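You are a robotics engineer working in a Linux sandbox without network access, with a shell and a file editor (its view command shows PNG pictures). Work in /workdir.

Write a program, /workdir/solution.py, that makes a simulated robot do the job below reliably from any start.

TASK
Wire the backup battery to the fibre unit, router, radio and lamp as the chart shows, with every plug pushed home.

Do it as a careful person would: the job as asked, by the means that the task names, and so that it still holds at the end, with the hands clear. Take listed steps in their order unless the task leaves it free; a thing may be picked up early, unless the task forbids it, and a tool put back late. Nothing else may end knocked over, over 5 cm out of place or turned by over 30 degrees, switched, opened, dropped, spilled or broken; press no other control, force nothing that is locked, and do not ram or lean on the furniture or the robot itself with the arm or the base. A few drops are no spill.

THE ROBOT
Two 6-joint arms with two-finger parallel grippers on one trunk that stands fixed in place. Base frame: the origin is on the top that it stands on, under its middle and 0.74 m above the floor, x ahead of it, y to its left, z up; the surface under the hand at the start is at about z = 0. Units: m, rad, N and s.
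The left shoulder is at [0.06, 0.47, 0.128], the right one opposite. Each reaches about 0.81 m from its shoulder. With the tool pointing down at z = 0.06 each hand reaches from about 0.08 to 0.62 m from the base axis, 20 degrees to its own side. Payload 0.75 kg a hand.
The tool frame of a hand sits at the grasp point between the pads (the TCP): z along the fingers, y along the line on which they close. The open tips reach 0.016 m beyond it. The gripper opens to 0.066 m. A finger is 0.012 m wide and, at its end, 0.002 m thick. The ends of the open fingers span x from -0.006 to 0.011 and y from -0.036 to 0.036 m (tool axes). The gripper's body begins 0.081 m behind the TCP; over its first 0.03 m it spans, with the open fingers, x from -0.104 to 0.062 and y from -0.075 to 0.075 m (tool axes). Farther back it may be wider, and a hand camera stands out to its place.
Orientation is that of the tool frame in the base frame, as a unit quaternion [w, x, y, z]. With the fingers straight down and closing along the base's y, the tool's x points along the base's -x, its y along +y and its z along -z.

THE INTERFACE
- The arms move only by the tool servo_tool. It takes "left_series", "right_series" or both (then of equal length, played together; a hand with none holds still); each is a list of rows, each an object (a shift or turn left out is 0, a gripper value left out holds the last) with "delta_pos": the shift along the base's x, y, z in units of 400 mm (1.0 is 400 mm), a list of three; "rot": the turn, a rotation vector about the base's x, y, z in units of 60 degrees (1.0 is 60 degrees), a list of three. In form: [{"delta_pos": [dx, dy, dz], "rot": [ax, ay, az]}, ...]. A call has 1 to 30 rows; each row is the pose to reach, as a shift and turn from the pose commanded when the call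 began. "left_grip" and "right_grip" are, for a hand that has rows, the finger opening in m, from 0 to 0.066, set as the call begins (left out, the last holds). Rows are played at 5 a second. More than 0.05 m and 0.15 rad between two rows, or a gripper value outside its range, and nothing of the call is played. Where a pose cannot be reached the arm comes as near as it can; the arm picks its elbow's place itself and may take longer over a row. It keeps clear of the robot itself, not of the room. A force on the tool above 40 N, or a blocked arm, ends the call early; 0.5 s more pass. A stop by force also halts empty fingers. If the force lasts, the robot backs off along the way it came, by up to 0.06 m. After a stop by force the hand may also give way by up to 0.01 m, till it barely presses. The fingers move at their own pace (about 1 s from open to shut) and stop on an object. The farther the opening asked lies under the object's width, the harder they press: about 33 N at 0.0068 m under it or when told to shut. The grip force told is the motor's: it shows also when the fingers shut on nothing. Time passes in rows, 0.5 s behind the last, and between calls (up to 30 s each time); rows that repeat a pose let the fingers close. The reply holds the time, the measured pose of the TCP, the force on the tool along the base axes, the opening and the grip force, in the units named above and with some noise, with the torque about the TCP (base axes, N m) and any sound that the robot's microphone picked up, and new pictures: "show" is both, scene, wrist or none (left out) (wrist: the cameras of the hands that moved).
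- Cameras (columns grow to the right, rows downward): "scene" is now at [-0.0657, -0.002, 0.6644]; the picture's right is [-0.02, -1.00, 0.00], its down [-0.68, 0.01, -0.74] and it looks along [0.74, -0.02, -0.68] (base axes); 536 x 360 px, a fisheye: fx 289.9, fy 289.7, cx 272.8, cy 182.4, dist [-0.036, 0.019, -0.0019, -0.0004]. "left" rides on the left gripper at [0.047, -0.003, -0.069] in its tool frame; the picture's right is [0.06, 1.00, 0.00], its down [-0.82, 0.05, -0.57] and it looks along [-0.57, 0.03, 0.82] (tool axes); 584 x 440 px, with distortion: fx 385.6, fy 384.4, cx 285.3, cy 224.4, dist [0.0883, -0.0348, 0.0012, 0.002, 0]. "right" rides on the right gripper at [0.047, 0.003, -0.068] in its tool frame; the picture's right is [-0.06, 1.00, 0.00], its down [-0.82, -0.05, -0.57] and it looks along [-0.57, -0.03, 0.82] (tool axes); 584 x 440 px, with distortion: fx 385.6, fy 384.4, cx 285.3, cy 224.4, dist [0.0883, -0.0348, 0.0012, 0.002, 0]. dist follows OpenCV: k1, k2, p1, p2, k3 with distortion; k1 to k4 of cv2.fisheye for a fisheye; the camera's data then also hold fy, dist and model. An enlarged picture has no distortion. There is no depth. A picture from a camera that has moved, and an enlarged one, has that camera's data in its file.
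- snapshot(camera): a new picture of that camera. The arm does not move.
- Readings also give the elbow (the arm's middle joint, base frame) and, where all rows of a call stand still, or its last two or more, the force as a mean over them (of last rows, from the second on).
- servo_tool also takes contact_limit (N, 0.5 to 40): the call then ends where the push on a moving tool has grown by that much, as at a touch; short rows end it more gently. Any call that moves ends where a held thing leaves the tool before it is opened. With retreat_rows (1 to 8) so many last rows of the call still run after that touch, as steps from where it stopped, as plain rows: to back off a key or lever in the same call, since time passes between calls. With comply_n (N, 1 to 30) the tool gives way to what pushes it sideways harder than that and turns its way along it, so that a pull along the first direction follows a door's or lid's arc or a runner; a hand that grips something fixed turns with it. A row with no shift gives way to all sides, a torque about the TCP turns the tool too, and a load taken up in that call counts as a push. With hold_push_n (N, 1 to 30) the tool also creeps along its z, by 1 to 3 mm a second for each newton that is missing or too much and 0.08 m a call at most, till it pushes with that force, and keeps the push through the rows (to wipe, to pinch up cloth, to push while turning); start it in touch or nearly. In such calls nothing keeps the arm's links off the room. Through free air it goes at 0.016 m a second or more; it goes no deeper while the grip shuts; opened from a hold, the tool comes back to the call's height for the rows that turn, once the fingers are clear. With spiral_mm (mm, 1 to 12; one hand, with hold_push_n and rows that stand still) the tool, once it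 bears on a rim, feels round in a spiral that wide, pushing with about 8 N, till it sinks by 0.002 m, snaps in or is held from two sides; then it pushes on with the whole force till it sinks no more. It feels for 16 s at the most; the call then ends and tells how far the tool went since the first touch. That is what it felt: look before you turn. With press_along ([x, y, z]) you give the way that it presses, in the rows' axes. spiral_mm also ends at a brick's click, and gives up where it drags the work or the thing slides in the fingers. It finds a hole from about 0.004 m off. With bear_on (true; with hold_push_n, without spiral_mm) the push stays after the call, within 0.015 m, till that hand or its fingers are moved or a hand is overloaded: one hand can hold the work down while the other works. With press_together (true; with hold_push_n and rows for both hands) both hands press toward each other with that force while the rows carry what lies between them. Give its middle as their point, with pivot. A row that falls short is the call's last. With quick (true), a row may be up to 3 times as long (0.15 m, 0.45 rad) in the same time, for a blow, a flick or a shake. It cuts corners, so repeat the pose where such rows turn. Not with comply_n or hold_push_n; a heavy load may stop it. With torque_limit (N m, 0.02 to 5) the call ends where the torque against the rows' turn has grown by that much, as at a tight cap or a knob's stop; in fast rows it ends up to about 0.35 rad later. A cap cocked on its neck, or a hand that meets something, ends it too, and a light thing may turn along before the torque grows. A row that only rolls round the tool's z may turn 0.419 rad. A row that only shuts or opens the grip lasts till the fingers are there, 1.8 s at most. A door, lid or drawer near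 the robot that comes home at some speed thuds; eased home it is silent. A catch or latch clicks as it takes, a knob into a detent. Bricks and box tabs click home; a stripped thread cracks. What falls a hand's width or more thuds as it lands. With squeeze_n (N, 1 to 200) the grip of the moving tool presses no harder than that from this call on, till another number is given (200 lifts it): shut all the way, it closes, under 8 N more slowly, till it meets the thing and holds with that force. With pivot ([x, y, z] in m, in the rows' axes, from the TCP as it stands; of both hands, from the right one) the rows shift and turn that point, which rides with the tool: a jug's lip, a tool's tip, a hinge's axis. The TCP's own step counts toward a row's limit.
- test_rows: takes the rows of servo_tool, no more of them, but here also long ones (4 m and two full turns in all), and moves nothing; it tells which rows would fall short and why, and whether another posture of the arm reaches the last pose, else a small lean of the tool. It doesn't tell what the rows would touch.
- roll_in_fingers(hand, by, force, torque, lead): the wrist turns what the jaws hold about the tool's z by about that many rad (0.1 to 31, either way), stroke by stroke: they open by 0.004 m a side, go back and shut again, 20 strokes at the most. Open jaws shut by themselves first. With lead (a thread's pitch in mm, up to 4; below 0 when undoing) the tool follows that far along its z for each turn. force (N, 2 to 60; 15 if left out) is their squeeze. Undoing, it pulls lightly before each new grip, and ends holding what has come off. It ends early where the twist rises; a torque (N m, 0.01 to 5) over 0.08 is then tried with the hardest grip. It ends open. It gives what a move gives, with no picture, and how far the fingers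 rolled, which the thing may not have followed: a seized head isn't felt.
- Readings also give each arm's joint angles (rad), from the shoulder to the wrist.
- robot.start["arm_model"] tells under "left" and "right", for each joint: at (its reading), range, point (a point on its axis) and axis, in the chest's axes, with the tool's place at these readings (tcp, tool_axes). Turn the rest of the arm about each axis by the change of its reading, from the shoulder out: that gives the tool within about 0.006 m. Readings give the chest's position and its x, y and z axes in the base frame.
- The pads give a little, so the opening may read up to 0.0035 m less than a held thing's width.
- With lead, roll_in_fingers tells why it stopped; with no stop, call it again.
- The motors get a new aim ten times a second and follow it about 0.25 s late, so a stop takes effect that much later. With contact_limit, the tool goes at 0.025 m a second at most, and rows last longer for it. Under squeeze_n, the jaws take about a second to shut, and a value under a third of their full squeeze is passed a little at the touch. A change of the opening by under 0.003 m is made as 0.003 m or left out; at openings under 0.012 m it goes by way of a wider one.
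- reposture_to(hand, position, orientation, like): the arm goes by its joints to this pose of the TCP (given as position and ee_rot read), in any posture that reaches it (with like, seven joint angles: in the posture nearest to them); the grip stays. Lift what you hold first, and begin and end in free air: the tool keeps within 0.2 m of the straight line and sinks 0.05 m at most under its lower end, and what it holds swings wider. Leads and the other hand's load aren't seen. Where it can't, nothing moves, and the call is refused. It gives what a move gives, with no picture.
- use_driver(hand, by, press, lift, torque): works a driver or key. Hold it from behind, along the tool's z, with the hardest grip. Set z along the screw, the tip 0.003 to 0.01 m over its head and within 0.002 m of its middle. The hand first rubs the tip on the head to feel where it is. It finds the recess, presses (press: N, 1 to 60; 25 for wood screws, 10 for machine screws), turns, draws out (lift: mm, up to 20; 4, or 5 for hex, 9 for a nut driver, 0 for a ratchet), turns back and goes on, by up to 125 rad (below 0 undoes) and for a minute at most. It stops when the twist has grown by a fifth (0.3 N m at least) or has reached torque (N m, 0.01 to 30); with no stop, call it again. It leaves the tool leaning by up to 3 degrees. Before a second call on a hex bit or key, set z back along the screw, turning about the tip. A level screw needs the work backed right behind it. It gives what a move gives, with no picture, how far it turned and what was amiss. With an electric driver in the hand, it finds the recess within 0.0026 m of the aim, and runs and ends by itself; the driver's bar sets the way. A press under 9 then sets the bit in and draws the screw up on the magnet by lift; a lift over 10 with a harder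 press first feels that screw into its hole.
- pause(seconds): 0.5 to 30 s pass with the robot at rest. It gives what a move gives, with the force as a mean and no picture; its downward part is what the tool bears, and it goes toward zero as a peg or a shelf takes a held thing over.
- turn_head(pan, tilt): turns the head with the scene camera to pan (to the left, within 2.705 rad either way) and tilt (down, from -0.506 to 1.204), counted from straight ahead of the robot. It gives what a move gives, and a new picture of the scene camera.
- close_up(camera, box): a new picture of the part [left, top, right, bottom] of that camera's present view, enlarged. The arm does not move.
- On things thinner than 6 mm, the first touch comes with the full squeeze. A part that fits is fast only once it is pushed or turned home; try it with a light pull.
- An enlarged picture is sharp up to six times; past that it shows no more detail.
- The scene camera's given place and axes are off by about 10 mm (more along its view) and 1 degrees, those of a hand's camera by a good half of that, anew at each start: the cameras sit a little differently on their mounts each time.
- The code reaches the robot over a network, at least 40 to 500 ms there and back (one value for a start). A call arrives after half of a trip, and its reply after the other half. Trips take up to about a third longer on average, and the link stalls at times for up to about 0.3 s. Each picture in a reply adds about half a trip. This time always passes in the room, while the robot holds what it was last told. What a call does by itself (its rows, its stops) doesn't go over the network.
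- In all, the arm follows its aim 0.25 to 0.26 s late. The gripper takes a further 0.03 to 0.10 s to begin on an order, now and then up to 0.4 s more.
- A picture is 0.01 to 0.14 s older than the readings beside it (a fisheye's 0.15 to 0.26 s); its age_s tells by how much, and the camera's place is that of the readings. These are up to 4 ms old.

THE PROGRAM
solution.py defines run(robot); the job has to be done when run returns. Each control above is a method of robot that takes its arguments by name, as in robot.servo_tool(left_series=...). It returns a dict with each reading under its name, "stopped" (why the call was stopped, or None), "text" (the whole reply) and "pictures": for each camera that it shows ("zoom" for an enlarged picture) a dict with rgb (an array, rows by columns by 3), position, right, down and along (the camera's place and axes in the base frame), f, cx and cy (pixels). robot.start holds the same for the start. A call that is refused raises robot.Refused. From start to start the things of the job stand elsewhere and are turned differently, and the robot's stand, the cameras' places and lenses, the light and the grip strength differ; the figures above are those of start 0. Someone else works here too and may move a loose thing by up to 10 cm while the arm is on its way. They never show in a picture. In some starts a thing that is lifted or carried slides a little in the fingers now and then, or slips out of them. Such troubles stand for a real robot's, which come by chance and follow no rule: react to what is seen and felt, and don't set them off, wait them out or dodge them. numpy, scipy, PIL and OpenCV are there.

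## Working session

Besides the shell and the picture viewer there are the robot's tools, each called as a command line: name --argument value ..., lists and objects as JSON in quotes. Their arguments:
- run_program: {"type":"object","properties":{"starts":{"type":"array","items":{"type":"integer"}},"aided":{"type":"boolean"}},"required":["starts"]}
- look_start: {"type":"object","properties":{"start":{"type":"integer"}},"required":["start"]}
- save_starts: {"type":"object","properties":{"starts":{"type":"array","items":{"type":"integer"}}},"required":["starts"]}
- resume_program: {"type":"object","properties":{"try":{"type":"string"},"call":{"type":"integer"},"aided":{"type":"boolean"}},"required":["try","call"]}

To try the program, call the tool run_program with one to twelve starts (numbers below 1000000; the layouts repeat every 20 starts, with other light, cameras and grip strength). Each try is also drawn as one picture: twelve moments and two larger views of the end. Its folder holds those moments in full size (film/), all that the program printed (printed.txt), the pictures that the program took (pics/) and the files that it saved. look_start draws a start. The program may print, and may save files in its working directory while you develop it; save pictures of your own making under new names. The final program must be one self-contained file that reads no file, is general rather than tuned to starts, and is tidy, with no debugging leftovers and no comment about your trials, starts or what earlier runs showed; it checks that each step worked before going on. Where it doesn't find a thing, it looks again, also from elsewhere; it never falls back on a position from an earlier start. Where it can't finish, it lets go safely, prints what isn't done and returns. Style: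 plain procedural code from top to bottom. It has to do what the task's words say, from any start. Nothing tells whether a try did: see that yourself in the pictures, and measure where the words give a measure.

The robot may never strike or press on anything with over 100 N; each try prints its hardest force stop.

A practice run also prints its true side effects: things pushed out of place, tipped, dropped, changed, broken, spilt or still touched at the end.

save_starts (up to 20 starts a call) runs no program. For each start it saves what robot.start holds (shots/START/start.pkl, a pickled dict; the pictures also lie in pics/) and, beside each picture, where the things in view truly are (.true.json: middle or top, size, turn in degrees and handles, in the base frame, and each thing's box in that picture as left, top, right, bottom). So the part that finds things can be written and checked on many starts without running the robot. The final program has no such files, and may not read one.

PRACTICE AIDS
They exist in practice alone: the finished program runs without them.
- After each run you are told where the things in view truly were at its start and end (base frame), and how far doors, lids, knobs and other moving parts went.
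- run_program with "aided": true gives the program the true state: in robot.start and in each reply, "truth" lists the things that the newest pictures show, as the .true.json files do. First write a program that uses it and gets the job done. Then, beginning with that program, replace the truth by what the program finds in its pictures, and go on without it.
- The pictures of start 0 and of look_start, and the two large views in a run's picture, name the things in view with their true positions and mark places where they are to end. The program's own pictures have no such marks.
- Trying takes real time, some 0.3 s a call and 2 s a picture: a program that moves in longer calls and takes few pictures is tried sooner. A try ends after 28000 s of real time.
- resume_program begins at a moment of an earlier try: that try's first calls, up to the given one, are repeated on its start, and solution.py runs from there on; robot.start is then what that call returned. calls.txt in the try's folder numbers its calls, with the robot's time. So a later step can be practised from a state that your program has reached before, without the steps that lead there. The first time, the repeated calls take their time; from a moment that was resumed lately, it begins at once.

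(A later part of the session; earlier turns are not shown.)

run_program --starts '[20,21,22,23,24,25,26,27,28,29]'

```text
start 20: the program ran to its end; ended at 1343 s after 839 calls; force stops 1, the hardest at 40 N; side effects: none; picture: runs/042_start20/film.png
truly, at the start (base frame, m): yellow lead middle [0.447, -0.094, 0.003]; yellow round plug middle [0.478, 0.149, 0.006], turned 7.0 degrees; yellow round plug middle [0.386, -0.333, 0.006], turned 170.0 degrees; blue lead middle [0.4, -0.004, 0.004]; blue round plug middle [0.407, 0.242, 0.006], turned 3.0 degrees; blue round plug middle [0.424, -0.248, 0.006], turned -162.0 degrees; white lead middle [0.516, -0.017, 0.003]; white flat plug middle [0.485, -0.26, 0.005], turned 173.0 degrees; white small flat plug middle [0.548, 0.226, 0.005], turned -7.0 degrees; orange lead middle [0.457, 0.096, 0.003]; orange flat plug middle [0.377, -0.128, 0.005], turned 148.0 degrees; orange round plug middle [0.499, 0.335, 0.006], turned -14.0 degrees
truly, at the end (base frame, m): yellow lead middle [0.436, -0.217, 0.021]; yellow round plug middle [0.329, -0.37, 0.042], turned 90.0 degrees; blue lead middle [0.446, -0.16, 0.021]; white lead middle [0.451, 0.074, 0.019]; white flat plug middle [0.33, 0.005, 0.042], turned 89.0 degrees; white small flat plug middle [0.331, 0.18, 0.042], turned 91.0 degrees; orange lead middle [0.429, 0.165, 0.016]; orange flat plug middle [0.33, 0.055, 0.042], turned 89.0 degrees; orange round plug middle [0.329, 0.325, 0.042], turned 90.0 degrees
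All eight plugs are home.

start 21: the program ran to its end; ended at 1390 s after 786 calls; force stops 2, the hardest at 40 N; side effects: none; picture: runs/042_start21/film.png
truly, at the start (base frame, m): yellow lead middle [0.362, 0.115, 0.003]; yellow round plug middle [0.373, 0.361, 0.006], turned -2.0 degrees; yellow round plug middle [0.352, -0.13, 0.006], turned 178.0 degrees; blue lead middle [0.425, 0.135, 0.003]; blue round plug middle [0.458, 0.378, 0.006], turned -8.0 degrees; blue round plug middle [0.391, -0.109, 0.006], turned 172.0 degrees; white lead middle [0.482, 0.179, 0.003]; white flat plug middle [0.423, -0.055, 0.005], turned 164.0 degrees; white small flat plug middle [0.516, 0.419, 0.005], turned -9.0 degrees; orange lead middle [0.442, -0.065, 0.004]; orange flat plug middle [0.477, -0.303, 0.005], turned -179.0 degrees; orange round plug middle [0.367, 0.168, 0.006], turned 20.0 degrees
truly, at the end (base frame, m): yellow lead middle [0.434, -0.192, 0.018]; blue lead middle [0.419, -0.129, 0.019]; white lead middle [0.452, 0.15, 0.017]; orange lead middle [0.441, 0.23, 0.022]; orange round plug middle [0.329, 0.375, 0.042], turned 90.0 degrees
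Setback: the orange plug cannot be taken this way
All eight plugs are home.

start 22: the program ran to its end; ended at 2958 s after 1380 calls; force stops 2, the hardest at 40 N; side effects: none; picture: runs/042_start22/film.png
truly, at the start (base frame, m): yellow lead middle [0.389, -0.006, 0.003]; yellow round plug middle [0.445, 0.233, 0.006], turned -14.0 degrees; yellow round plug middle [0.351, -0.249, 0.006], turned 171.0 degrees; blue lead middle [0.4, 0.02, 0.004]; blue round plug middle [0.385, -0.208, 0.006], turned 152.0 degrees; white lead middle [0.56, -0.055, 0.003]; white flat plug middle [0.547, -0.3, 0.005], turned 177.0 degrees; white small flat plug middle [0.573, 0.189, 0.005], turned -3.0 degrees; orange lead middle [0.471, -0.139, 0.003]; orange flat plug middle [0.497, -0.379, 0.005], turned 180.0 degrees; orange round plug middle [0.478, 0.097, 0.006], turned -14.0 degrees
truly, at the end (base frame, m): yellow lead middle [0.49, -0.053, 0.018]; yellow round plug middle [0.497, 0.146, 0.006], turned 13.0 degrees; blue lead middle [0.475, 0.03, 0.011]; blue round plug middle [0.476, 0.255, 0.006], turned 29.0 degrees; white lead middle [0.423, 0.025, 0.031]; orange lead middle [0.45, 0.141, 0.02]; orange flat plug middle [0.409, 0.059, 0.009], turned -20.0 degrees
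Setback: the orange plug cannot be taken this way
Setback: the orange plug cannot be taken this way
Setback: the orange plug is not between the fingers
Setback: the orange plug is not between the fingers
Setback: the socket of the USB B is not in sight
Setback: the blue plug cannot be taken this way
Setback: the blue plug lies out of reach
Setback: the blue plug lies out of reach
Setback: the blue plug lies out of reach
Setback: the blue plug lies out of reach
Setback: the blue plug lies out of reach
Setback: the blue plug lies out of reach
Setback: the blue plug lies out of reach
Setback: the blue plug lies out of reach
Setback: the blue plug lies out of reach
Setback: the blue plug lies out of reach
Setback: the yellow plug lies out of reach
Setback: the yellow plug lies out of reach
Setback: the yellow plug lies out of reach
Setback: the yellow plug lies out of reach
Setback: the yellow plug lies out of reach
Setback: the yellow plug lies out of reach
Setback: the yellow plug lies out of reach
Setback: the yellow plug lies out of reach
Setback: the yellow plug lies out of reach
Setback: the yellow plug lies out of reach
Setback: the fingers missed the orange plug
Setback: the orange plug lies out of reach
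Setback: the fingers missed the orange plug
Setback: the orange plug does not find the hole of the USB B
Setback: the orange plug cannot be taken this way
Not done: the plugs of USB B, USB A, 9 V, 12 V, router, fibre unit, radio, lamp

start 23: the program ran to its end; ended at 2659 s after 1488 calls; force stops 13, the hardest at 42 N; side effects: none; picture: runs/042_start23/film.png
truly, at the start (base frame, m): yellow lead middle [0.427, -0.039, 0.003]; yellow round plug middle [0.381, 0.201, 0.006], turned 11.0 degrees; yellow round plug middle [0.477, -0.28, 0.007], turned -169.0 degrees; blue lead middle [0.526, 0.119, 0.003]; blue round plug middle [0.542, 0.364, 0.006], turned -5.0 degrees; blue round plug middle [0.504, -0.125, 0.006], turned 172.0 degrees; white lead middle [0.49, -0.087, 0.002]; white flat plug middle [0.428, -0.321, 0.005], turned 163.0 degrees; white small flat plug middle [0.576, 0.135, 0.005], turned -22.0 degrees; orange lead middle [0.448, 0.103, 0.003]; orange flat plug middle [0.468, -0.141, 0.005], turned -175.0 degrees; orange round plug middle [0.427, 0.348, 0.006], turned 5.0 degrees
truly, at the end (base frame, m): yellow lead middle [0.451, -0.022, 0.012]; yellow round plug middle [0.477, 0.182, 0.006], turned 7.0 degrees; yellow round plug middle [0.329, -0.045, 0.042], turned 89.0 degrees; blue lead middle [0.379, -0.125, 0.034]; blue round plug middle [0.33, -0.175, 0.042], turned -89.0 degrees; blue round plug middle [0.33, 0.005, 0.042], turned 90.0 degrees; white lead middle [0.438, 0.125, 0.028]; white flat plug middle [0.33, 0.055, 0.042], turned 91.0 degrees; white small flat plug middle [0.331, 0.23, 0.043], turned 90.0 degrees; orange lead middle [0.435, 0.237, 0.015]; orange flat plug middle [0.33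, 0.105, 0.042], turned 89.0 degrees
Setback: the white plug does not find the hole of the USB A
Setback: the left arm stopped: stopped in row 9 (left hand): the arm was blocked (forearm on something outside); the commanded pose is now the measured one
Setback: the left arm stopped: stopped in row 8 (left hand): the force on the tool passed its limit at 40 N (the readings are from after the stop); the commanded pose is now the measured one
Setback: the yellow plug lies out of reach
Setback: the yellow plug lies out of reach
Setback: the yellow plug lies out of reach
Setback: the yellow plug lies out of reach
Setback: the yellow plug lies out of reach
Setback: the yellow plug lies out of reach
Setback: the yellow plug lies out of reach
Setback: the yellow plug lies out of reach
Setback: the yellow plug lies out of reach
Setback: the yellow plug lies out of reach
Setback: the yellow plug lies out of reach
Setback: the yellow plug lies out of reach
Setback: the yellow plug lies out of reach
Setback: the yellow plug lies out of reach
Setback: the yellow plug lies out of reach
Setback: the yellow plug lies out of reach
Setback: the yellow plug lies out of reach
Setback: the yellow plug lies out of reach
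Setback: the yellow plug lies out of reach
Setback: the yellow plug lies out of reach
Setback: the yellow plug lies out of reach
Setback: the yellow plug lies out of reach
Setback: the yellow plug lies out of reach
Setback: the yellow plug lies out of reach
Setback: the yellow plug lies out of reach
Setback: the yellow plug lies out of reach
Setback: the yellow plug lies out of reach
Setback: the yellow plug lies out of reach
Setback: the yellow plug lies out of reach
Setback: the yellow plug lies out of reach
Not done: the plugs of USB B, USB A, 9 V, 12 V, router, fibre unit, radio, lamp

start 24: the program ran to its end; ended at 2652 s after 1425 calls; force stops 1, the hardest at 40 N; side effects: bk blue lead a on the floor; bk blue lead b on the floor; picture: runs/042_start24/film.png
truly, at the start (base frame, m): yellow lead middle [0.344, 0.04, 0.004]; yellow round plug middle [0.351, 0.283, 0.006], turned -8.0 degrees; yellow round plug middle [0.315, -0.199, 0.006], turned 165.0 degrees; blue lead middle [0.494, 0.003, 0.003]; blue round plug middle [0.578, 0.229, 0.006], turned -31.0 degrees; blue round plug middle [0.458, -0.24, 0.006], turned 174.0 degrees; white lead middle [0.538, 0.033, 0.003]; white flat plug middle [0.523, -0.201, 0.005], turned 165.0 degrees; white small flat plug middle [0.531, 0.268, 0.005], turned -13.0 degrees; orange lead middle [0.336, 0.113, 0.003]; orange flat plug middle [0.378, -0.128, 0.006], turned -160.0 degrees; orange round plug middle [0.324, 0.356, 0.006], turned -4.0 degrees
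truly, at the end (base frame, m): yellow lead middle [0.472, -0.042, 0.011]; yellow round plug middle [0.493, 0.136, 0.006], turned 43.0 degrees; yellow round plug middle [0.279, -0.095, 0.042], turned 90.0 degrees; white lead middle [0.4, 0.09, 0.018]; white flat plug middle [0.28, 0.004, 0.042], turned 88.0 degrees; orange lead middle [0.376, 0.16, 0.021]; orange flat plug middle [0.28, 0.055, 0.043], turned 90.0 degrees
Setback: the orange plug sits badly in the fingers
Setback: the orange plug sits badly in the fingers
Setback: the orange plug sits badly in the fingers
Setback: the orange plug cannot be taken this way
Setback: the orange plug sits badly in the fingers
Setback: the orange plug sits badly in the fingers
Setback: the fingers missed the white plug
Setback: the fingers missed the white plug
Setback: no loose blue plug is in sight
Setback: no loose blue plug is in sight
Setback: the yellow plug lies out of reach
Setback: the yellow plug lies out of reach
Setback: the yellow plug lies out of reach
Setback: the yellow plug lies out of reach
Setback: the yellow plug lies out of reach
Setback: the yellow plug lies out of reach
Setback: the yellow plug lies out of reach
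Setback: the yellow plug lies out of reach
Setback: the yellow plug lies out of reach
Setback: the yellow plug lies out of reach
Setback: the white plug sits badly in the fingers
Setback: the orange plug sits badly in the fingers
Setback: the orange plug sits badly in the fingers
Setback: the orange plug sits badly in the fingers
Setback: no loose blue plug is in sight
Setback: no loose blue plug is in sight
Not done: the plugs of USB B, USB A, 9 V, 12 V, router, fibre unit, radio, lamp

start 25: the program ran to its end; ended at 1908 s after 1145 calls; force stops 1, the hardest at 40 N; side effects: none; picture: runs/042_start25/film.png
truly, at the start (base frame, m): yellow lead middle [0.406, -0.082, 0.003]; yellow round plug middle [0.427, 0.163, 0.006], turned -6.0 degrees; yellow round plug middle [0.379, -0.325, 0.006], turned 175.0 degrees; blue lead middle [0.394, -0.098, 0.003]; blue round plug middle [0.441, -0.325, 0.006], turned 173.0 degrees; white lead middle [0.485, 0.011, 0.003]; white flat plug middle [0.498, -0.234, 0.005], turned -177.0 degrees; white small flat plug middle [0.471, 0.254, 0.005], turned 3.0 degrees; orange lead middle [0.36, 0.006, 0.003]; orange flat plug middle [0.332, -0.239, 0.005], turned 176.0 degrees; orange round plug middle [0.361, 0.252, 0.006], turned 10.0 degrees
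truly, at the end (base frame, m): yellow lead middle [0.428, -0.257, 0.017]; yellow round plug middle [0.329, -0.42, 0.042], turned 90.0 degrees; blue lead middle [0.37, -0.122, 0.027]; blue round plug middle [0.329, -0.095, 0.042], turned 91.0 degrees; white lead middle [0.443, 0.011, 0.016]; white small flat plug middle [0.331, 0.13, 0.042], turned 91.0 degrees; orange lead middle [0.416, 0.101, 0.019]; orange round plug middle [0.329, 0.275, 0.042], turned 91.0 degrees
Setback: the yellow plug is no longer where it was
Setback: the orange plug cannot be taken this way
Setback: the orange plug cannot be taken this way
Setback: the blue plug does not find the hole of the 12 V
Setback: the blue plug is no longer where it was
Setback: the blue plug is no longer where it was
Setback: the blue plug is no longer where it was
All eight plugs are home.

start 26: the program ran to its end; ended at 1061 s after 710 calls; force stops 1, the hardest at 40 N; side effects: none; picture: runs/042_start26/film.png
truly, at the start (base frame, m): yellow lead middle [0.392, -0.022, 0.003]; yellow round plug middle [0.417, 0.222, 0.007], turned -1.0 degrees; yellow round plug middle [0.364, -0.267, 0.006], turned 174.0 degrees; blue lead middle [0.468, -0.048, 0.003]; blue round plug middle [0.494, 0.196, 0.006], turned -6.0 degrees; blue round plug middle [0.442, -0.293, 0.006], turned 174.0 degrees; white lead middle [0.55, 0.086, 0.003]; white flat plug middle [0.565, -0.159, 0.005], turned -176.0 degrees; white small flat plug middle [0.536, 0.33, 0.005], turned 4.0 degrees; orange lead middle [0.414, 0.138, 0.003]; orange flat plug middle [0.444, -0.105, 0.005], turned -173.0 degrees; orange round plug middle [0.384, 0.382, 0.006], turned 7.0 degrees
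truly, at the end (base frame, m): yellow lead middle [0.434, -0.164, 0.019]; yellow round plug middle [0.329, -0.32, 0.042], turned 90.0 degrees; blue lead middle [0.447, -0.112, 0.017]; blue round plug middle [0.329, 0.005, 0.042], turned 90.0 degrees; white lead middle [0.449, 0.119, 0.02]; white flat plug middle [0.33, 0.055, 0.042], turned 89.0 degrees; orange lead middle [0.441, 0.227, 0.021]; orange flat plug middle [0.33, 0.105, 0.042], turned 90.0 degrees; orange round plug middle [0.33, 0.375, 0.042], turned 88.0 degrees
All eight plugs are home.

start 27: the program ran to its end; ended at 1290 s after 774 calls; force stops 2, the hardest at 40 N; side effects: none; picture: runs/042_start27/film.png
truly, at the start (base frame, m): yellow lead middle [0.418, -0.036, 0.003]; yellow round plug middle [0.376, 0.206, 0.006], turned 13.0 degrees; yellow round plug middle [0.455, -0.279, 0.006], turned -171.0 degrees; blue lead middle [0.478, 0.002, 0.003]; blue round plug middle [0.387, 0.231, 0.006], turned 31.0 degrees; blue round plug middle [0.54, -0.235, 0.006], turned -166.0 degrees; white lead middle [0.562, 0.078, 0.003]; white flat plug middle [0.559, -0.167, 0.005], turned 179.0 degrees; white small flat plug middle [0.566, 0.322, 0.005], turned -1.0 degrees; orange lead middle [0.452, 0.184, 0.003]; orange flat plug middle [0.496, -0.058, 0.006], turned -169.0 degrees; orange round plug middle [0.405, 0.425, 0.006], turned 11.0 degrees
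truly, at the end (base frame, m): yellow lead middle [0.437, -0.173, 0.016]; blue lead middle [0.418, -0.049, 0.025]; white lead middle [0.432, 0.093, 0.021]; white small flat plug middle [0.331, 0.23, 0.042], turned 90.0 degrees; orange lead middle [0.428, 0.216, 0.016]; orange round plug middle [0.329, 0.375, 0.042], turned 90.0 degrees
Setback: the white plug cannot be taken this way
All eight plugs are home.

start 28: the program ran to its end; ended at 952 s after 679 calls; force stops 4, the hardest at 40 N; side effects: none; picture: runs/042_start28/film.png
truly, at the start (base frame, m): yellow lead middle [0.359, -0.054, 0.003]; yellow round plug middle [0.369, 0.192, 0.006], turned -2.0 degrees; yellow round plug middle [0.35, -0.3, 0.006], turned 178.0 degrees; blue lead middle [0.409, -0.092, 0.003]; blue round plug middle [0.426, 0.153, 0.006], turned -4.0 degrees; blue round plug middle [0.392, -0.337, 0.006], turned 176.0 degrees; white lead middle [0.488, -0.021, 0.003]; white flat plug middle [0.534, -0.261, 0.005], turned -168.0 degrees; white small flat plug middle [0.435, 0.216, 0.005], turned 8.0 degrees; orange lead middle [0.497, 0.161, 0.003]; orange flat plug middle [0.422, -0.06, 0.005], turned 155.0 degrees; orange round plug middle [0.489, 0.401, 0.006], turned 9.0 degrees
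truly, at the end (base frame, m): yellow lead middle [0.433, -0.164, 0.019]; yellow round plug middle [0.329, -0.32, 0.042], turned 90.0 degrees; blue lead middle [0.447, -0.11, 0.017]; white lead middle [0.452, 0.13, 0.018]; orange lead middle [0.441, 0.227, 0.022]; orange round plug middle [0.329, 0.375, 0.042], turned 90.0 degrees
All eight plugs are home.

start 29: the program ran to its end; ended at 2727 s after 1247 calls; force stops 1, the hardest at 40 N; side effects: bk orange lead a on the floor; bk orange lead b on the floor; picture: runs/042_start29/film.png
truly, at the start (base frame, m): yellow lead middle [0.358, -0.08, 0.003]; yellow round plug middle [0.368, 0.166, 0.006], turned -2.0 degrees; yellow round plug middle [0.348, -0.325, 0.006], turned 178.0 degrees; blue lead middle [0.393, 0.135, 0.003]; blue round plug middle [0.433, 0.377, 0.006], turned -9.0 degrees; blue round plug middle [0.35, -0.107, 0.006], turned 168.0 degrees; white lead middle [0.463, 0.078, 0.003]; white flat plug middle [0.574, -0.139, 0.005], turned -151.0 degrees; white small flat plug middle [0.393, 0.305, 0.006], turned 13.0 degrees; orange lead middle [0.464, -0.026, 0.003]; orange flat plug middle [0.493, -0.27, 0.005], turned -174.0 degrees; orange round plug middle [0.43, 0.217, 0.006], turned 12.0 degrees
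truly, at the end (base frame, m): yellow lead middle [0.437, -0.182, 0.016]; yellow round plug middle [0.329, -0.045, 0.042], turned 89.0 degrees; yellow round plug middle [0.329, -0.32, 0.042], turned 89.0 degrees; blue lead middle [0.393, -0.102, 0.026]; blue round plug middle [0.329, -0.175, 0.042], turned -91.0 degrees; blue round plug middle [0.329, 0.005, 0.042], turned -92.0 degrees; white lead middle [0.444, 0.133, 0.025]; white flat plug middle [0.33, 0.055, 0.042], turned 89.0 degrees; white small flat plug middle [0.331, 0.231, 0.042], turned 92.0 degrees
Setback: the orange plug is no longer where it was
Setback: the orange plug is no longer where it was
Setback: the orange plug is no longer where it was
Setback: the orange plug is no longer where it was
Setback: the orange plug is no longer where it was
Setback: the orange plug is no longer where it was
Setback: the orange plug is no longer where it was
Setback: the orange plug is no longer where it was
Setback: the orange plug is no longer where it was
Setback: the orange plug is no longer where it was
Setback: the fingers missed the blue plug
Setback: the blue plug cannot be taken this way
Setback: the white plug cannot be taken this way
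Setback: no loose orange plug is in sight
Setback: no loose orange plug is in sight
Setback: no loose orange plug is in sight
Setback: no loose orange plug is in sight
Setback: no loose orange plug is in sight
Setback: no loose orange plug is in sight
Not done: the plugs of USB B, USB A, 9 V, 12 V, router, fibre unit, radio, lamp
```

```bash
cd /workdir; ls; ls src dev; wc -l src/*; cat dev/b.sh dev/sm.sh dev/tr.sh
```

```text
dev
pics
runs
shots
solution.py
src
src_028
src_031
src_032
src_033
src_035
src_042
start0
view
dev:
a1.py
a2.py
a3.py
a4.py
a5.py
a6.py
a7.py
a8.py
b.sh
ba.pkl
ba.py
cam.py
d1.py
d2.py
d3.py
d4.py
dr.py
driver.py
e1.py
e10.py
e11.py
e12.py
e13.py
e2.py
e3.py
e4.py
e5.py
e6.py
e7.py
e8.py
e9.py
fr.py
kin.py
kin2.py
look.py
mk.sh
mkset.py
mont.py
off.py
pc.py
plot.py
pv.py
sd.py
se.py
set_031_start1.pkl
set_a.pkl
sf.py
sm.sh
sub.py
sv.py
sw.py
sx.py
t1.py
t10.py
t11.py
t12.py
t13.py
t14.py
t15.py
t16.py
t17.py
t18.py
t19.py
t2.py
t20.py
t21.py
t22.py
t23.py
t24.py
t25.py
t26.py
t27.py
t28.py
t29.py
t3.py
t30.py
t31.py
t32.py
t4.py
t5.py
t6.py
t7.py
t8.py
t9.py
tr.sh
trace.py
xj.py
xlib.py
xvis.py

src:
p0_head.py
p1_arm.py
p2_cam.py
p3_fit.py
p4_room.py
p5_table.py
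p6_board.py
p7_pick.py
p8_push.py
p9_main.py
   26 src/p0_head.py
  199 src/p1_arm.py
   74 src/p2_cam.py
  174 src/p3_fit.py
   63 src/p4_room.py
  154 src/p5_table.py
  130 src/p6_board.py
  272 src/p7_pick.py
  212 src/p8_push.py
  190 src/p9_main.py
 1494 total
#!/bin/bash
cd /workdir; cat src/p*.py "${@/#/dev/}" > solution.py; python3 -c "exec(open('solution.py').read())" && (python3 -m pyflakes solution.py 2>/dev/null | head; true)
#!/bin/bash
# short summary of a run's trace
for d in /workdir/runs/$1*; do echo "## $d"; grep -a "== connect\|SETBACK\| shift \| pick \| inspect \|behind end\|press stopped\|tip over$2" $d/trace.txt | sed -E "s/\{'hand': '(.)[a-z]*', 'facing': ([0-9]+), 'pitch': (-?[0-9]+), 'roll': (-?[0-9.]+)[^}]*\}/\1 f\2 p\3 r\4/; s/stopped in row.*\):/:/; s/(0\.[0-9]{3})[0-9]/\1/g" | cut -c1-130; done
#!/bin/bash
# tr.sh RUN colour : truth changes of one colour's plugs
grep -o "^[0-9]* \|$2 [a-z ]*\[[^;]*" /workdir/runs/$1*/truth.txt | tr '\n' ' ' | sed 's/ \([0-9]*\)  /\n\1 /g' | grep $2 | sed "s/$2 //g" | awk '{k=$0; sub(/^[0-9]* /,"",k); if(k!=p) print; p=k}'
```

```bash
cd /workdir; cat src/p0_head.py src/p1_arm.py src/p2_cam.py
```

```text
"""Wire the backup battery to the four devices as the chart shows."""
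from contextlib import suppress
from itertools import permutations, product
from types import SimpleNamespace

import cv2
import numpy as np
from scipy.spatial.transform import Rotation

HANDS = ('left', 'right')
SIDE = {'left': 1, 'right': -1}
X, Y, Z = np.eye(3)


class Setback(Exception):
    """A step did not work; the job takes a new look and tries again."""


class Lost(Setback):
    """A plug is nowhere to be seen; the job goes on with the others and comes back to it."""


def altered(thing, **changes):
    return SimpleNamespace(**{**vars(thing), **changes})


# ---------------------------------------------------------------- the arms

SHOULDER = np.array([0.06, 0.47, 0.128])
UPPER_ARM = np.array([0.05955, 0.0, 0.3])
FOREARM = 0.3
WRIST_TO_TCP = 0.1993
REACH = 0.599
ARM_RADIUS = 0.031
AERIAL_TIP = np.array([-0.046, 0.229, 0.23])
JOINT_RANGE = np.array([[-3.054, -1.815, 0.035, -3.054, -1.832, -3.054],
                        [3.054, 1.221, 3.106, 3.054, 2.199, 3.054]])
TOOL_ON_WRIST = np.array([[0.0, 0, 1], [0, 1, 0], [-1, 0, 0]])
# A joint rests short of its aim by its sag, and by its friction on the side it came from (rad).
SAG = np.array([0.0, -0.019, -0.007, 0.001, 0.0, 0.0])
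FRICTION = np.array([0.002, 0.015, 0.007, 0.003, 0.003, 0.002])
STIFFNESS = np.array([60.0, 135.0, 120.0, 58.0, 58.0, 10.0])


def turn(vector):
    return Rotation.from_rotvec(vector).as_matrix()


def turn_vector(matrix):
    return Rotation.from_matrix(matrix).as_rotvec()


def unit(vector):
    return vector / np.linalg.norm(vector)


def heading(degrees):
    return np.array([np.cos(np.radians(degrees)), np.sin(np.radians(degrees)), 0.0])


def wrap(degrees):
    return (degrees + 180) % 360 - 180


def hand_axes(yaw, pitch=0.0, roll=0.0):
    """Fingers down, camera side towards yaw, the wrist leant that way by pitch; roll is about the level x."""
    return Rotation.from_euler('ZXY', [yaw, roll, pitch], degrees=True).as_matrix() * [1, -1, -1]


def forward(hand, joints):
    """Place and axes of the tool, and its Jacobian."""
    side = SIDE[hand]
    pivots = np.array([[0, 0, -side], Y, Y, [-side, 0, 0], Y, [-side, 0, 0]], float)
    links = [SHOULDER * [1, side, 1], 0 * X, UPPER_ARM, FOREARM * X, 0 * X, 0 * X]
    place, axes, points, lines = np.zeros(3), np.eye(3), [], []
    for pivot, link, angle in zip(pivots, links, joints - [0, 0, np.pi / 2, 0, 0, 0]):
        place = place + axes @ link
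        points.append(place)
        lines.append(axes @ pivot)
        axes = axes @ turn(pivot * angle)
    place = place + axes[:, 0] * WRIST_TO_TCP
    return place, axes @ TOOL_ON_WRIST, np.vstack([np.cross(lines, place - points).T, np.transpose(lines)])


def wrist_offset(hand, place, axes):
    return place - axes[:, 2] * WRIST_TO_TCP - SHOULDER * [1, SIDE[hand], 1]


def inverse(hand, place, axes):
    side = SIDE[hand]
    wrist = wrist_offset(hand, place, axes)
    upper, bend = np.linalg.norm(UPPER_ARM), np.arctan2(UPPER_ARM[0], UPPER_ARM[2])
    span = min(np.linalg.norm(wrist), upper + FOREARM - 1e-4)
    bearing = np.arctan2(wrist[1], wrist[0])
    rise = np.arctan2(wrist[2], np.hypot(wrist[0], wrist[1]))
    shoulder = np.pi / 2 - rise - bend - np.arccos((upper ** 2 + span ** 2 - FOREARM ** 2) / (2 * upper * span))
    elbow = np.pi + bend - np.arccos((upper ** 2 + FOREARM ** 2 - span ** 2) / (2 * upper * FOREARM))
    rest = turn(Y * (np.pi / 2 - shoulder - elbow)) @ turn(-Z * bearing) @ axes @ TOOL_ON_WRIST.T
    return np.array([-side * bearing, shoulder, elbow, -side * np.arctan2(rest[1, 0], -rest[2, 0]),
                     np.arccos(np.clip(rest[0, 0], -1, 1)), -side * np.arctan2(rest[0, 1], rest[0, 2])])


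def reachable(hand, place, axes, slack=0.0, joint_slack=0.04):
    if np.linalg.norm(wrist_offset(hand, place, axes)) > REACH - slack:
        return False
    joints = inverse(hand, place, axes)
    return bool(np.all(joints > JOINT_RANGE[0] + joint_slack) and np.all(joints < JOINT_RANGE[1] - joint_slack))


def arm_points(job, hand, place, axes):
    """Points along both sides of the arm, in the board's frame, with the known error of the readings taken out."""
    axes = job.tilt[hand].T @ axes
    joints = inverse(hand, place, axes)
    shoulder, wrist = SHOULDER * [1, SIDE[hand], 1], place - axes[:, 2] * WRIST_TO_TCP
    elbow = shoulder + turn(-Z * SIDE[hand] * joints[0]) @ turn(Y * joints[1]) @ UPPER_ARM
    middle = np.r_[np.linspace(shoulder, elbow, 10), np.linspace(elbow, wrist, 30), np.linspace(wrist, place, 6)[1:3]]
    aside = np.outer(np.r_[np.full(10, 0.028), np.linspace(0.028, 0.006, 32)], unit(np.cross(Z, wrist - shoulder)))
    return (np.r_[middle + aside, middle, middle - aside] - job.board.place) @ job.board.axes


def lean_to_reach(job, hand, place, axes):
    """The axes, leant towards the shoulder as far as it takes to reach the place, with the forearm over the aerial."""
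    for _ in range(120):
        wrist = wrist_offset(hand, place, axes)
        over_aerial = np.linalg.norm(arm_points(job, hand, place, axes) - AERIAL_TIP, axis=1).min()
        if np.linalg.norm(wrist) <= REACH and over_aerial > ARM_RADIUS + 0.0005:
            break
        axes = turn(0.005 * unit(np.cross(axes[:, 2], wrist))) @ axes
    return axes


def joints_now(job, hand):
    """The joint readings, which are coarse, refined by the reading of the tool's place."""
    joints = np.delete(job.reading[hand + '_joint angles'], 2)
    place, _, jacobian = forward(hand, joints)
    return joints + np.linalg.pinv(jacobian[:3]) @ (job.reading[hand + '_position'] - place)


def tool_pose(job, hand):
    return forward(hand, joints_now(job, hand))[:2]


def opening(job, hand):
    return job.reading[hand + '_opening']


def take_command(job, hand, place, axes):
    """Go to a pose by the joints, after which the commanded pose is known exactly."""
    x, y, z, w = Rotation.from_matrix(axes).as_quat()
    joints = inverse(hand, place, axes)
    job.reading = job.robot.reposture_to(hand=hand, position=place.tolist(), orientation=[w, x, y, z],
                                         like=np.insert(joints, 2, 0.0).tolist())
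    job.aim[hand] = joints


def renew_command(job, hand):
    """A stop leaves the commanded pose a little unsure; in free air it is made known again."""
    place, axes, _ = forward(hand, job.aim[hand])
    take_command(job, hand, place, lean_to_reach(job, hand, place, axes))


def play(job, hand, aims, grip=None):
    """Command these joint angles one after the other, in rows short enough for the servo."""
    path = [job.aim[hand]]
    for aim in np.clip(aims, JOINT_RANGE[0] + 0.005, JOINT_RANGE[1] - 0.005):
        (place, axes, _), (last_place, last_axes, _) = forward(hand, aim), forward(hand, path[-1])
        length = max(np.linalg.norm(place - last_place) / 0.04, np.linalg.norm(turn_vector(axes @ last_axes.T)) / 0.13,
                     np.abs(aim - path[-1]).max() / 0.25)
        path += list(np.linspace(path[-1], aim, int(length) + 2)[1:])
    for first in range(1, len(path), 22):
        start, start_axes, _ = forward(hand, job.aim[hand])
        rows = []
        for aim in path[first:first + 22]:
            place, axes, _ = forward(hand, aim)
            rows.append({'delta_pos': ((place - start) / 0.4).tolist(),
                         'rot': (turn_vector(axes @ start_axes.T) / (np.pi / 3)).tolist()})
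        order = {hand + '_series': rows}
        if grip is not None and first == 1:
            order[hand + '_grip'] = float(grip)
        job.reading = job.robot.servo_tool(**order)
        job.aim[hand] = aim
        trace_servo(job, hand)
        if job.reading['stopped']:
            job.aim[hand] = joints_now(job, hand) + SAG
            raise Setback('the %s arm stopped: %s' % (hand, job.reading['stopped']))
        if np.abs(joints_now(job, hand) - aim).max() > 0.4:
            job.aim[hand] = joints_now(job, hand)
            raise Setback('the %s arm does not follow' % hand)


def joint_path(job, hand, poses, pace):
    """Joint angles along straight lines from where the tool is through the poses."""
    path = [joints_now(job, hand)]
    for place, axes in poses:
        begin, end = path[-1], inverse(hand, place, lean_to_reach(job, hand, place, axes))
        start = forward(hand, begin)[0]
        count = int(max(np.linalg.norm(place - start) / pace, np.abs(end - begin)[3:].max() / 0.12)) + 1
        for share in np.arange(1, count + 1) / count:
            blend = begin + share * (end - begin)
            between = start + share * (place - start)
            joints = inverse(hand, between, lean_to_reach(job, hand, between, forward(hand, blend)[1]))
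            path.append(joints if np.abs(joints - blend).max() < 1.0 else blend)


def move(job, hand, *poses, pace=0.03, grip=None):
    """Take the tool through the poses, making up for sag and friction; gives how far each joint fell short."""
    path, aims = joint_path(job, hand, poses, pace), []
    for joints, step in zip(path[1:], np.diff(path, axis=0)):
        job.way[hand] = np.where(np.abs(step) > 0.001, np.sign(step), job.way[hand])
        aims.append(joints + SAG + FRICTION * job.way[hand] + job.trim[hand])
    play(job, hand, aims + aims[-1:] * 2, grip)
    return path[-1] - joints_now(job, hand)


def nudge(job, hand, place, axes, pace=0.012, gain=0.6):
    """A short move in free air, from whose shortfall the next one learns."""
    short = move(job, hand, (place, axes), pace=pace)
    job.trim[hand] = np.clip(job.trim[hand] + gain * short, -0.03, 0.03)


def set_grip(job, hand, width):
    play(job, hand, [job.aim[hand]] * 5, width)


# ---------------------------------------------------------------- the hand cameras

def camera_of(job, hand, picture):
    """A picture with its lens, and its place corrected by what the fingertips showed."""
    tool, mount = tool_pose(job, hand), job.mount[hand]
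    return SimpleNamespace(
        rgb=np.ascontiguousarray(picture['rgb']), smooth=cv2.GaussianBlur(picture['rgb'].astype(np.float32), (0, 0), 1.0),
        tool=tool, place=placed(mount.place + mount.error, *tool), axes=tool[1] @ mount.axes,
        focal=np.array([picture['f'], picture.get('fy', picture['f'])]),
        centre=np.array([picture['cx'], picture['cy']]), bend=picture.get('dist'))


def project(view, points):
    local = (np.asarray(points) - view.place) @ view.axes
    flat = local[..., :2] / np.maximum(local[..., 2:], 1e-3)
    if view.bend is not None:
        k1, k2, p1, p2, k3 = view.bend
        x, y = flat[..., 0], flat[..., 1]
        square = np.minimum(x * x + y * y, 1.5)
        gain = 1 + square * (k1 + square * (k2 + square * k3))
        flat = np.stack([x * gain + 2 * p1 * x * y + p2 * (square + 2 * x * x),
                         y * gain + 2 * p2 * x * y + p1 * (square + 2 * y * y)], -1)
    return flat * view.focal + view.centre


def sample(image, pixels):
    pixels = np.asarray(pixels, np.float32)
    return cv2.remap(image, pixels[..., 0], pixels[..., 1], cv2.INTER_LINEAR, borderMode=cv2.BORDER_REPLICATE)


def snapshot(job, hand):
    return camera_of(job, hand, job.robot.snapshot(camera=hand)['pictures'][hand])


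def close_up(job, hand, points):
    """An enlarged picture that holds these points, or None where they are out of view."""
    whole = altered(job.lens[hand])
    place, axes = tool_pose(job, hand)
    whole.place, whole.axes = place + axes @ (job.mount[hand].place + job.mount[hand].error), axes @ job.mount[hand].axes
    size = np.array(whole.rgb.shape[1::-1], float)
    pixels = project(whole, points)
    middle = (pixels.min(0) + pixels.max(0)) / 2
    if np.any(middle < 0) or np.any(middle > size):
        return None
    half = size / 2 * np.clip((np.ptp(pixels, axis=0) / size).max(), 0.18, 0.9)
    middle = np.clip(middle, half, size - half)
    box = np.clip(np.r_[middle - half, middle + half], 0, np.r_[size, size])
    return camera_of(job, hand, job.robot.close_up(camera=hand, box=box.tolist())['pictures']['zoom'])


def aim_camera(job, hand, place, target, yaw=0.0):
    """The tool pose that puts the camera at a place, looking at a target."""
    mount = job.mount[hand]
    axes = hand_axes(yaw, -35)
    along, wanted = axes @ mount.axes[:, 2], unit(np.subtract(target, place))
    axes = turn(unit(np.cross(along, wanted)) * np.arccos(along @ wanted)) @ axes
    return place - axes @ mount.place, axes


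def new_job(robot):
    job = SimpleNamespace(robot=robot, reading=robot.start, aim={}, way={}, trim={}, tilt={}, mount={}, lens={},
                          busy=None, holding=None, glimpsed=None, setbacks=0, changes=0, slant=1, sockets={},
                          board=SimpleNamespace(place=0.33 * X, axes=np.eye(3)))
    for hand in HANDS:
        picture = robot.start['pictures'][hand]
        place, axes = tool_pose(job, hand)
        left, _, right = np.linalg.svd(np.c_[picture['right'], picture['down'], picture['along']])
        job.mount[hand] = SimpleNamespace(place=axes.T @ (picture['position'] - place), axes=axes.T @ left @ right,
                                          error=np.zeros(3))
        job.lens[hand] = camera_of(job, hand, picture)
        job.way[hand], job.trim[hand], job.tilt[hand] = np.zeros(6), np.zeros(6), np.eye(3)
    return job
```

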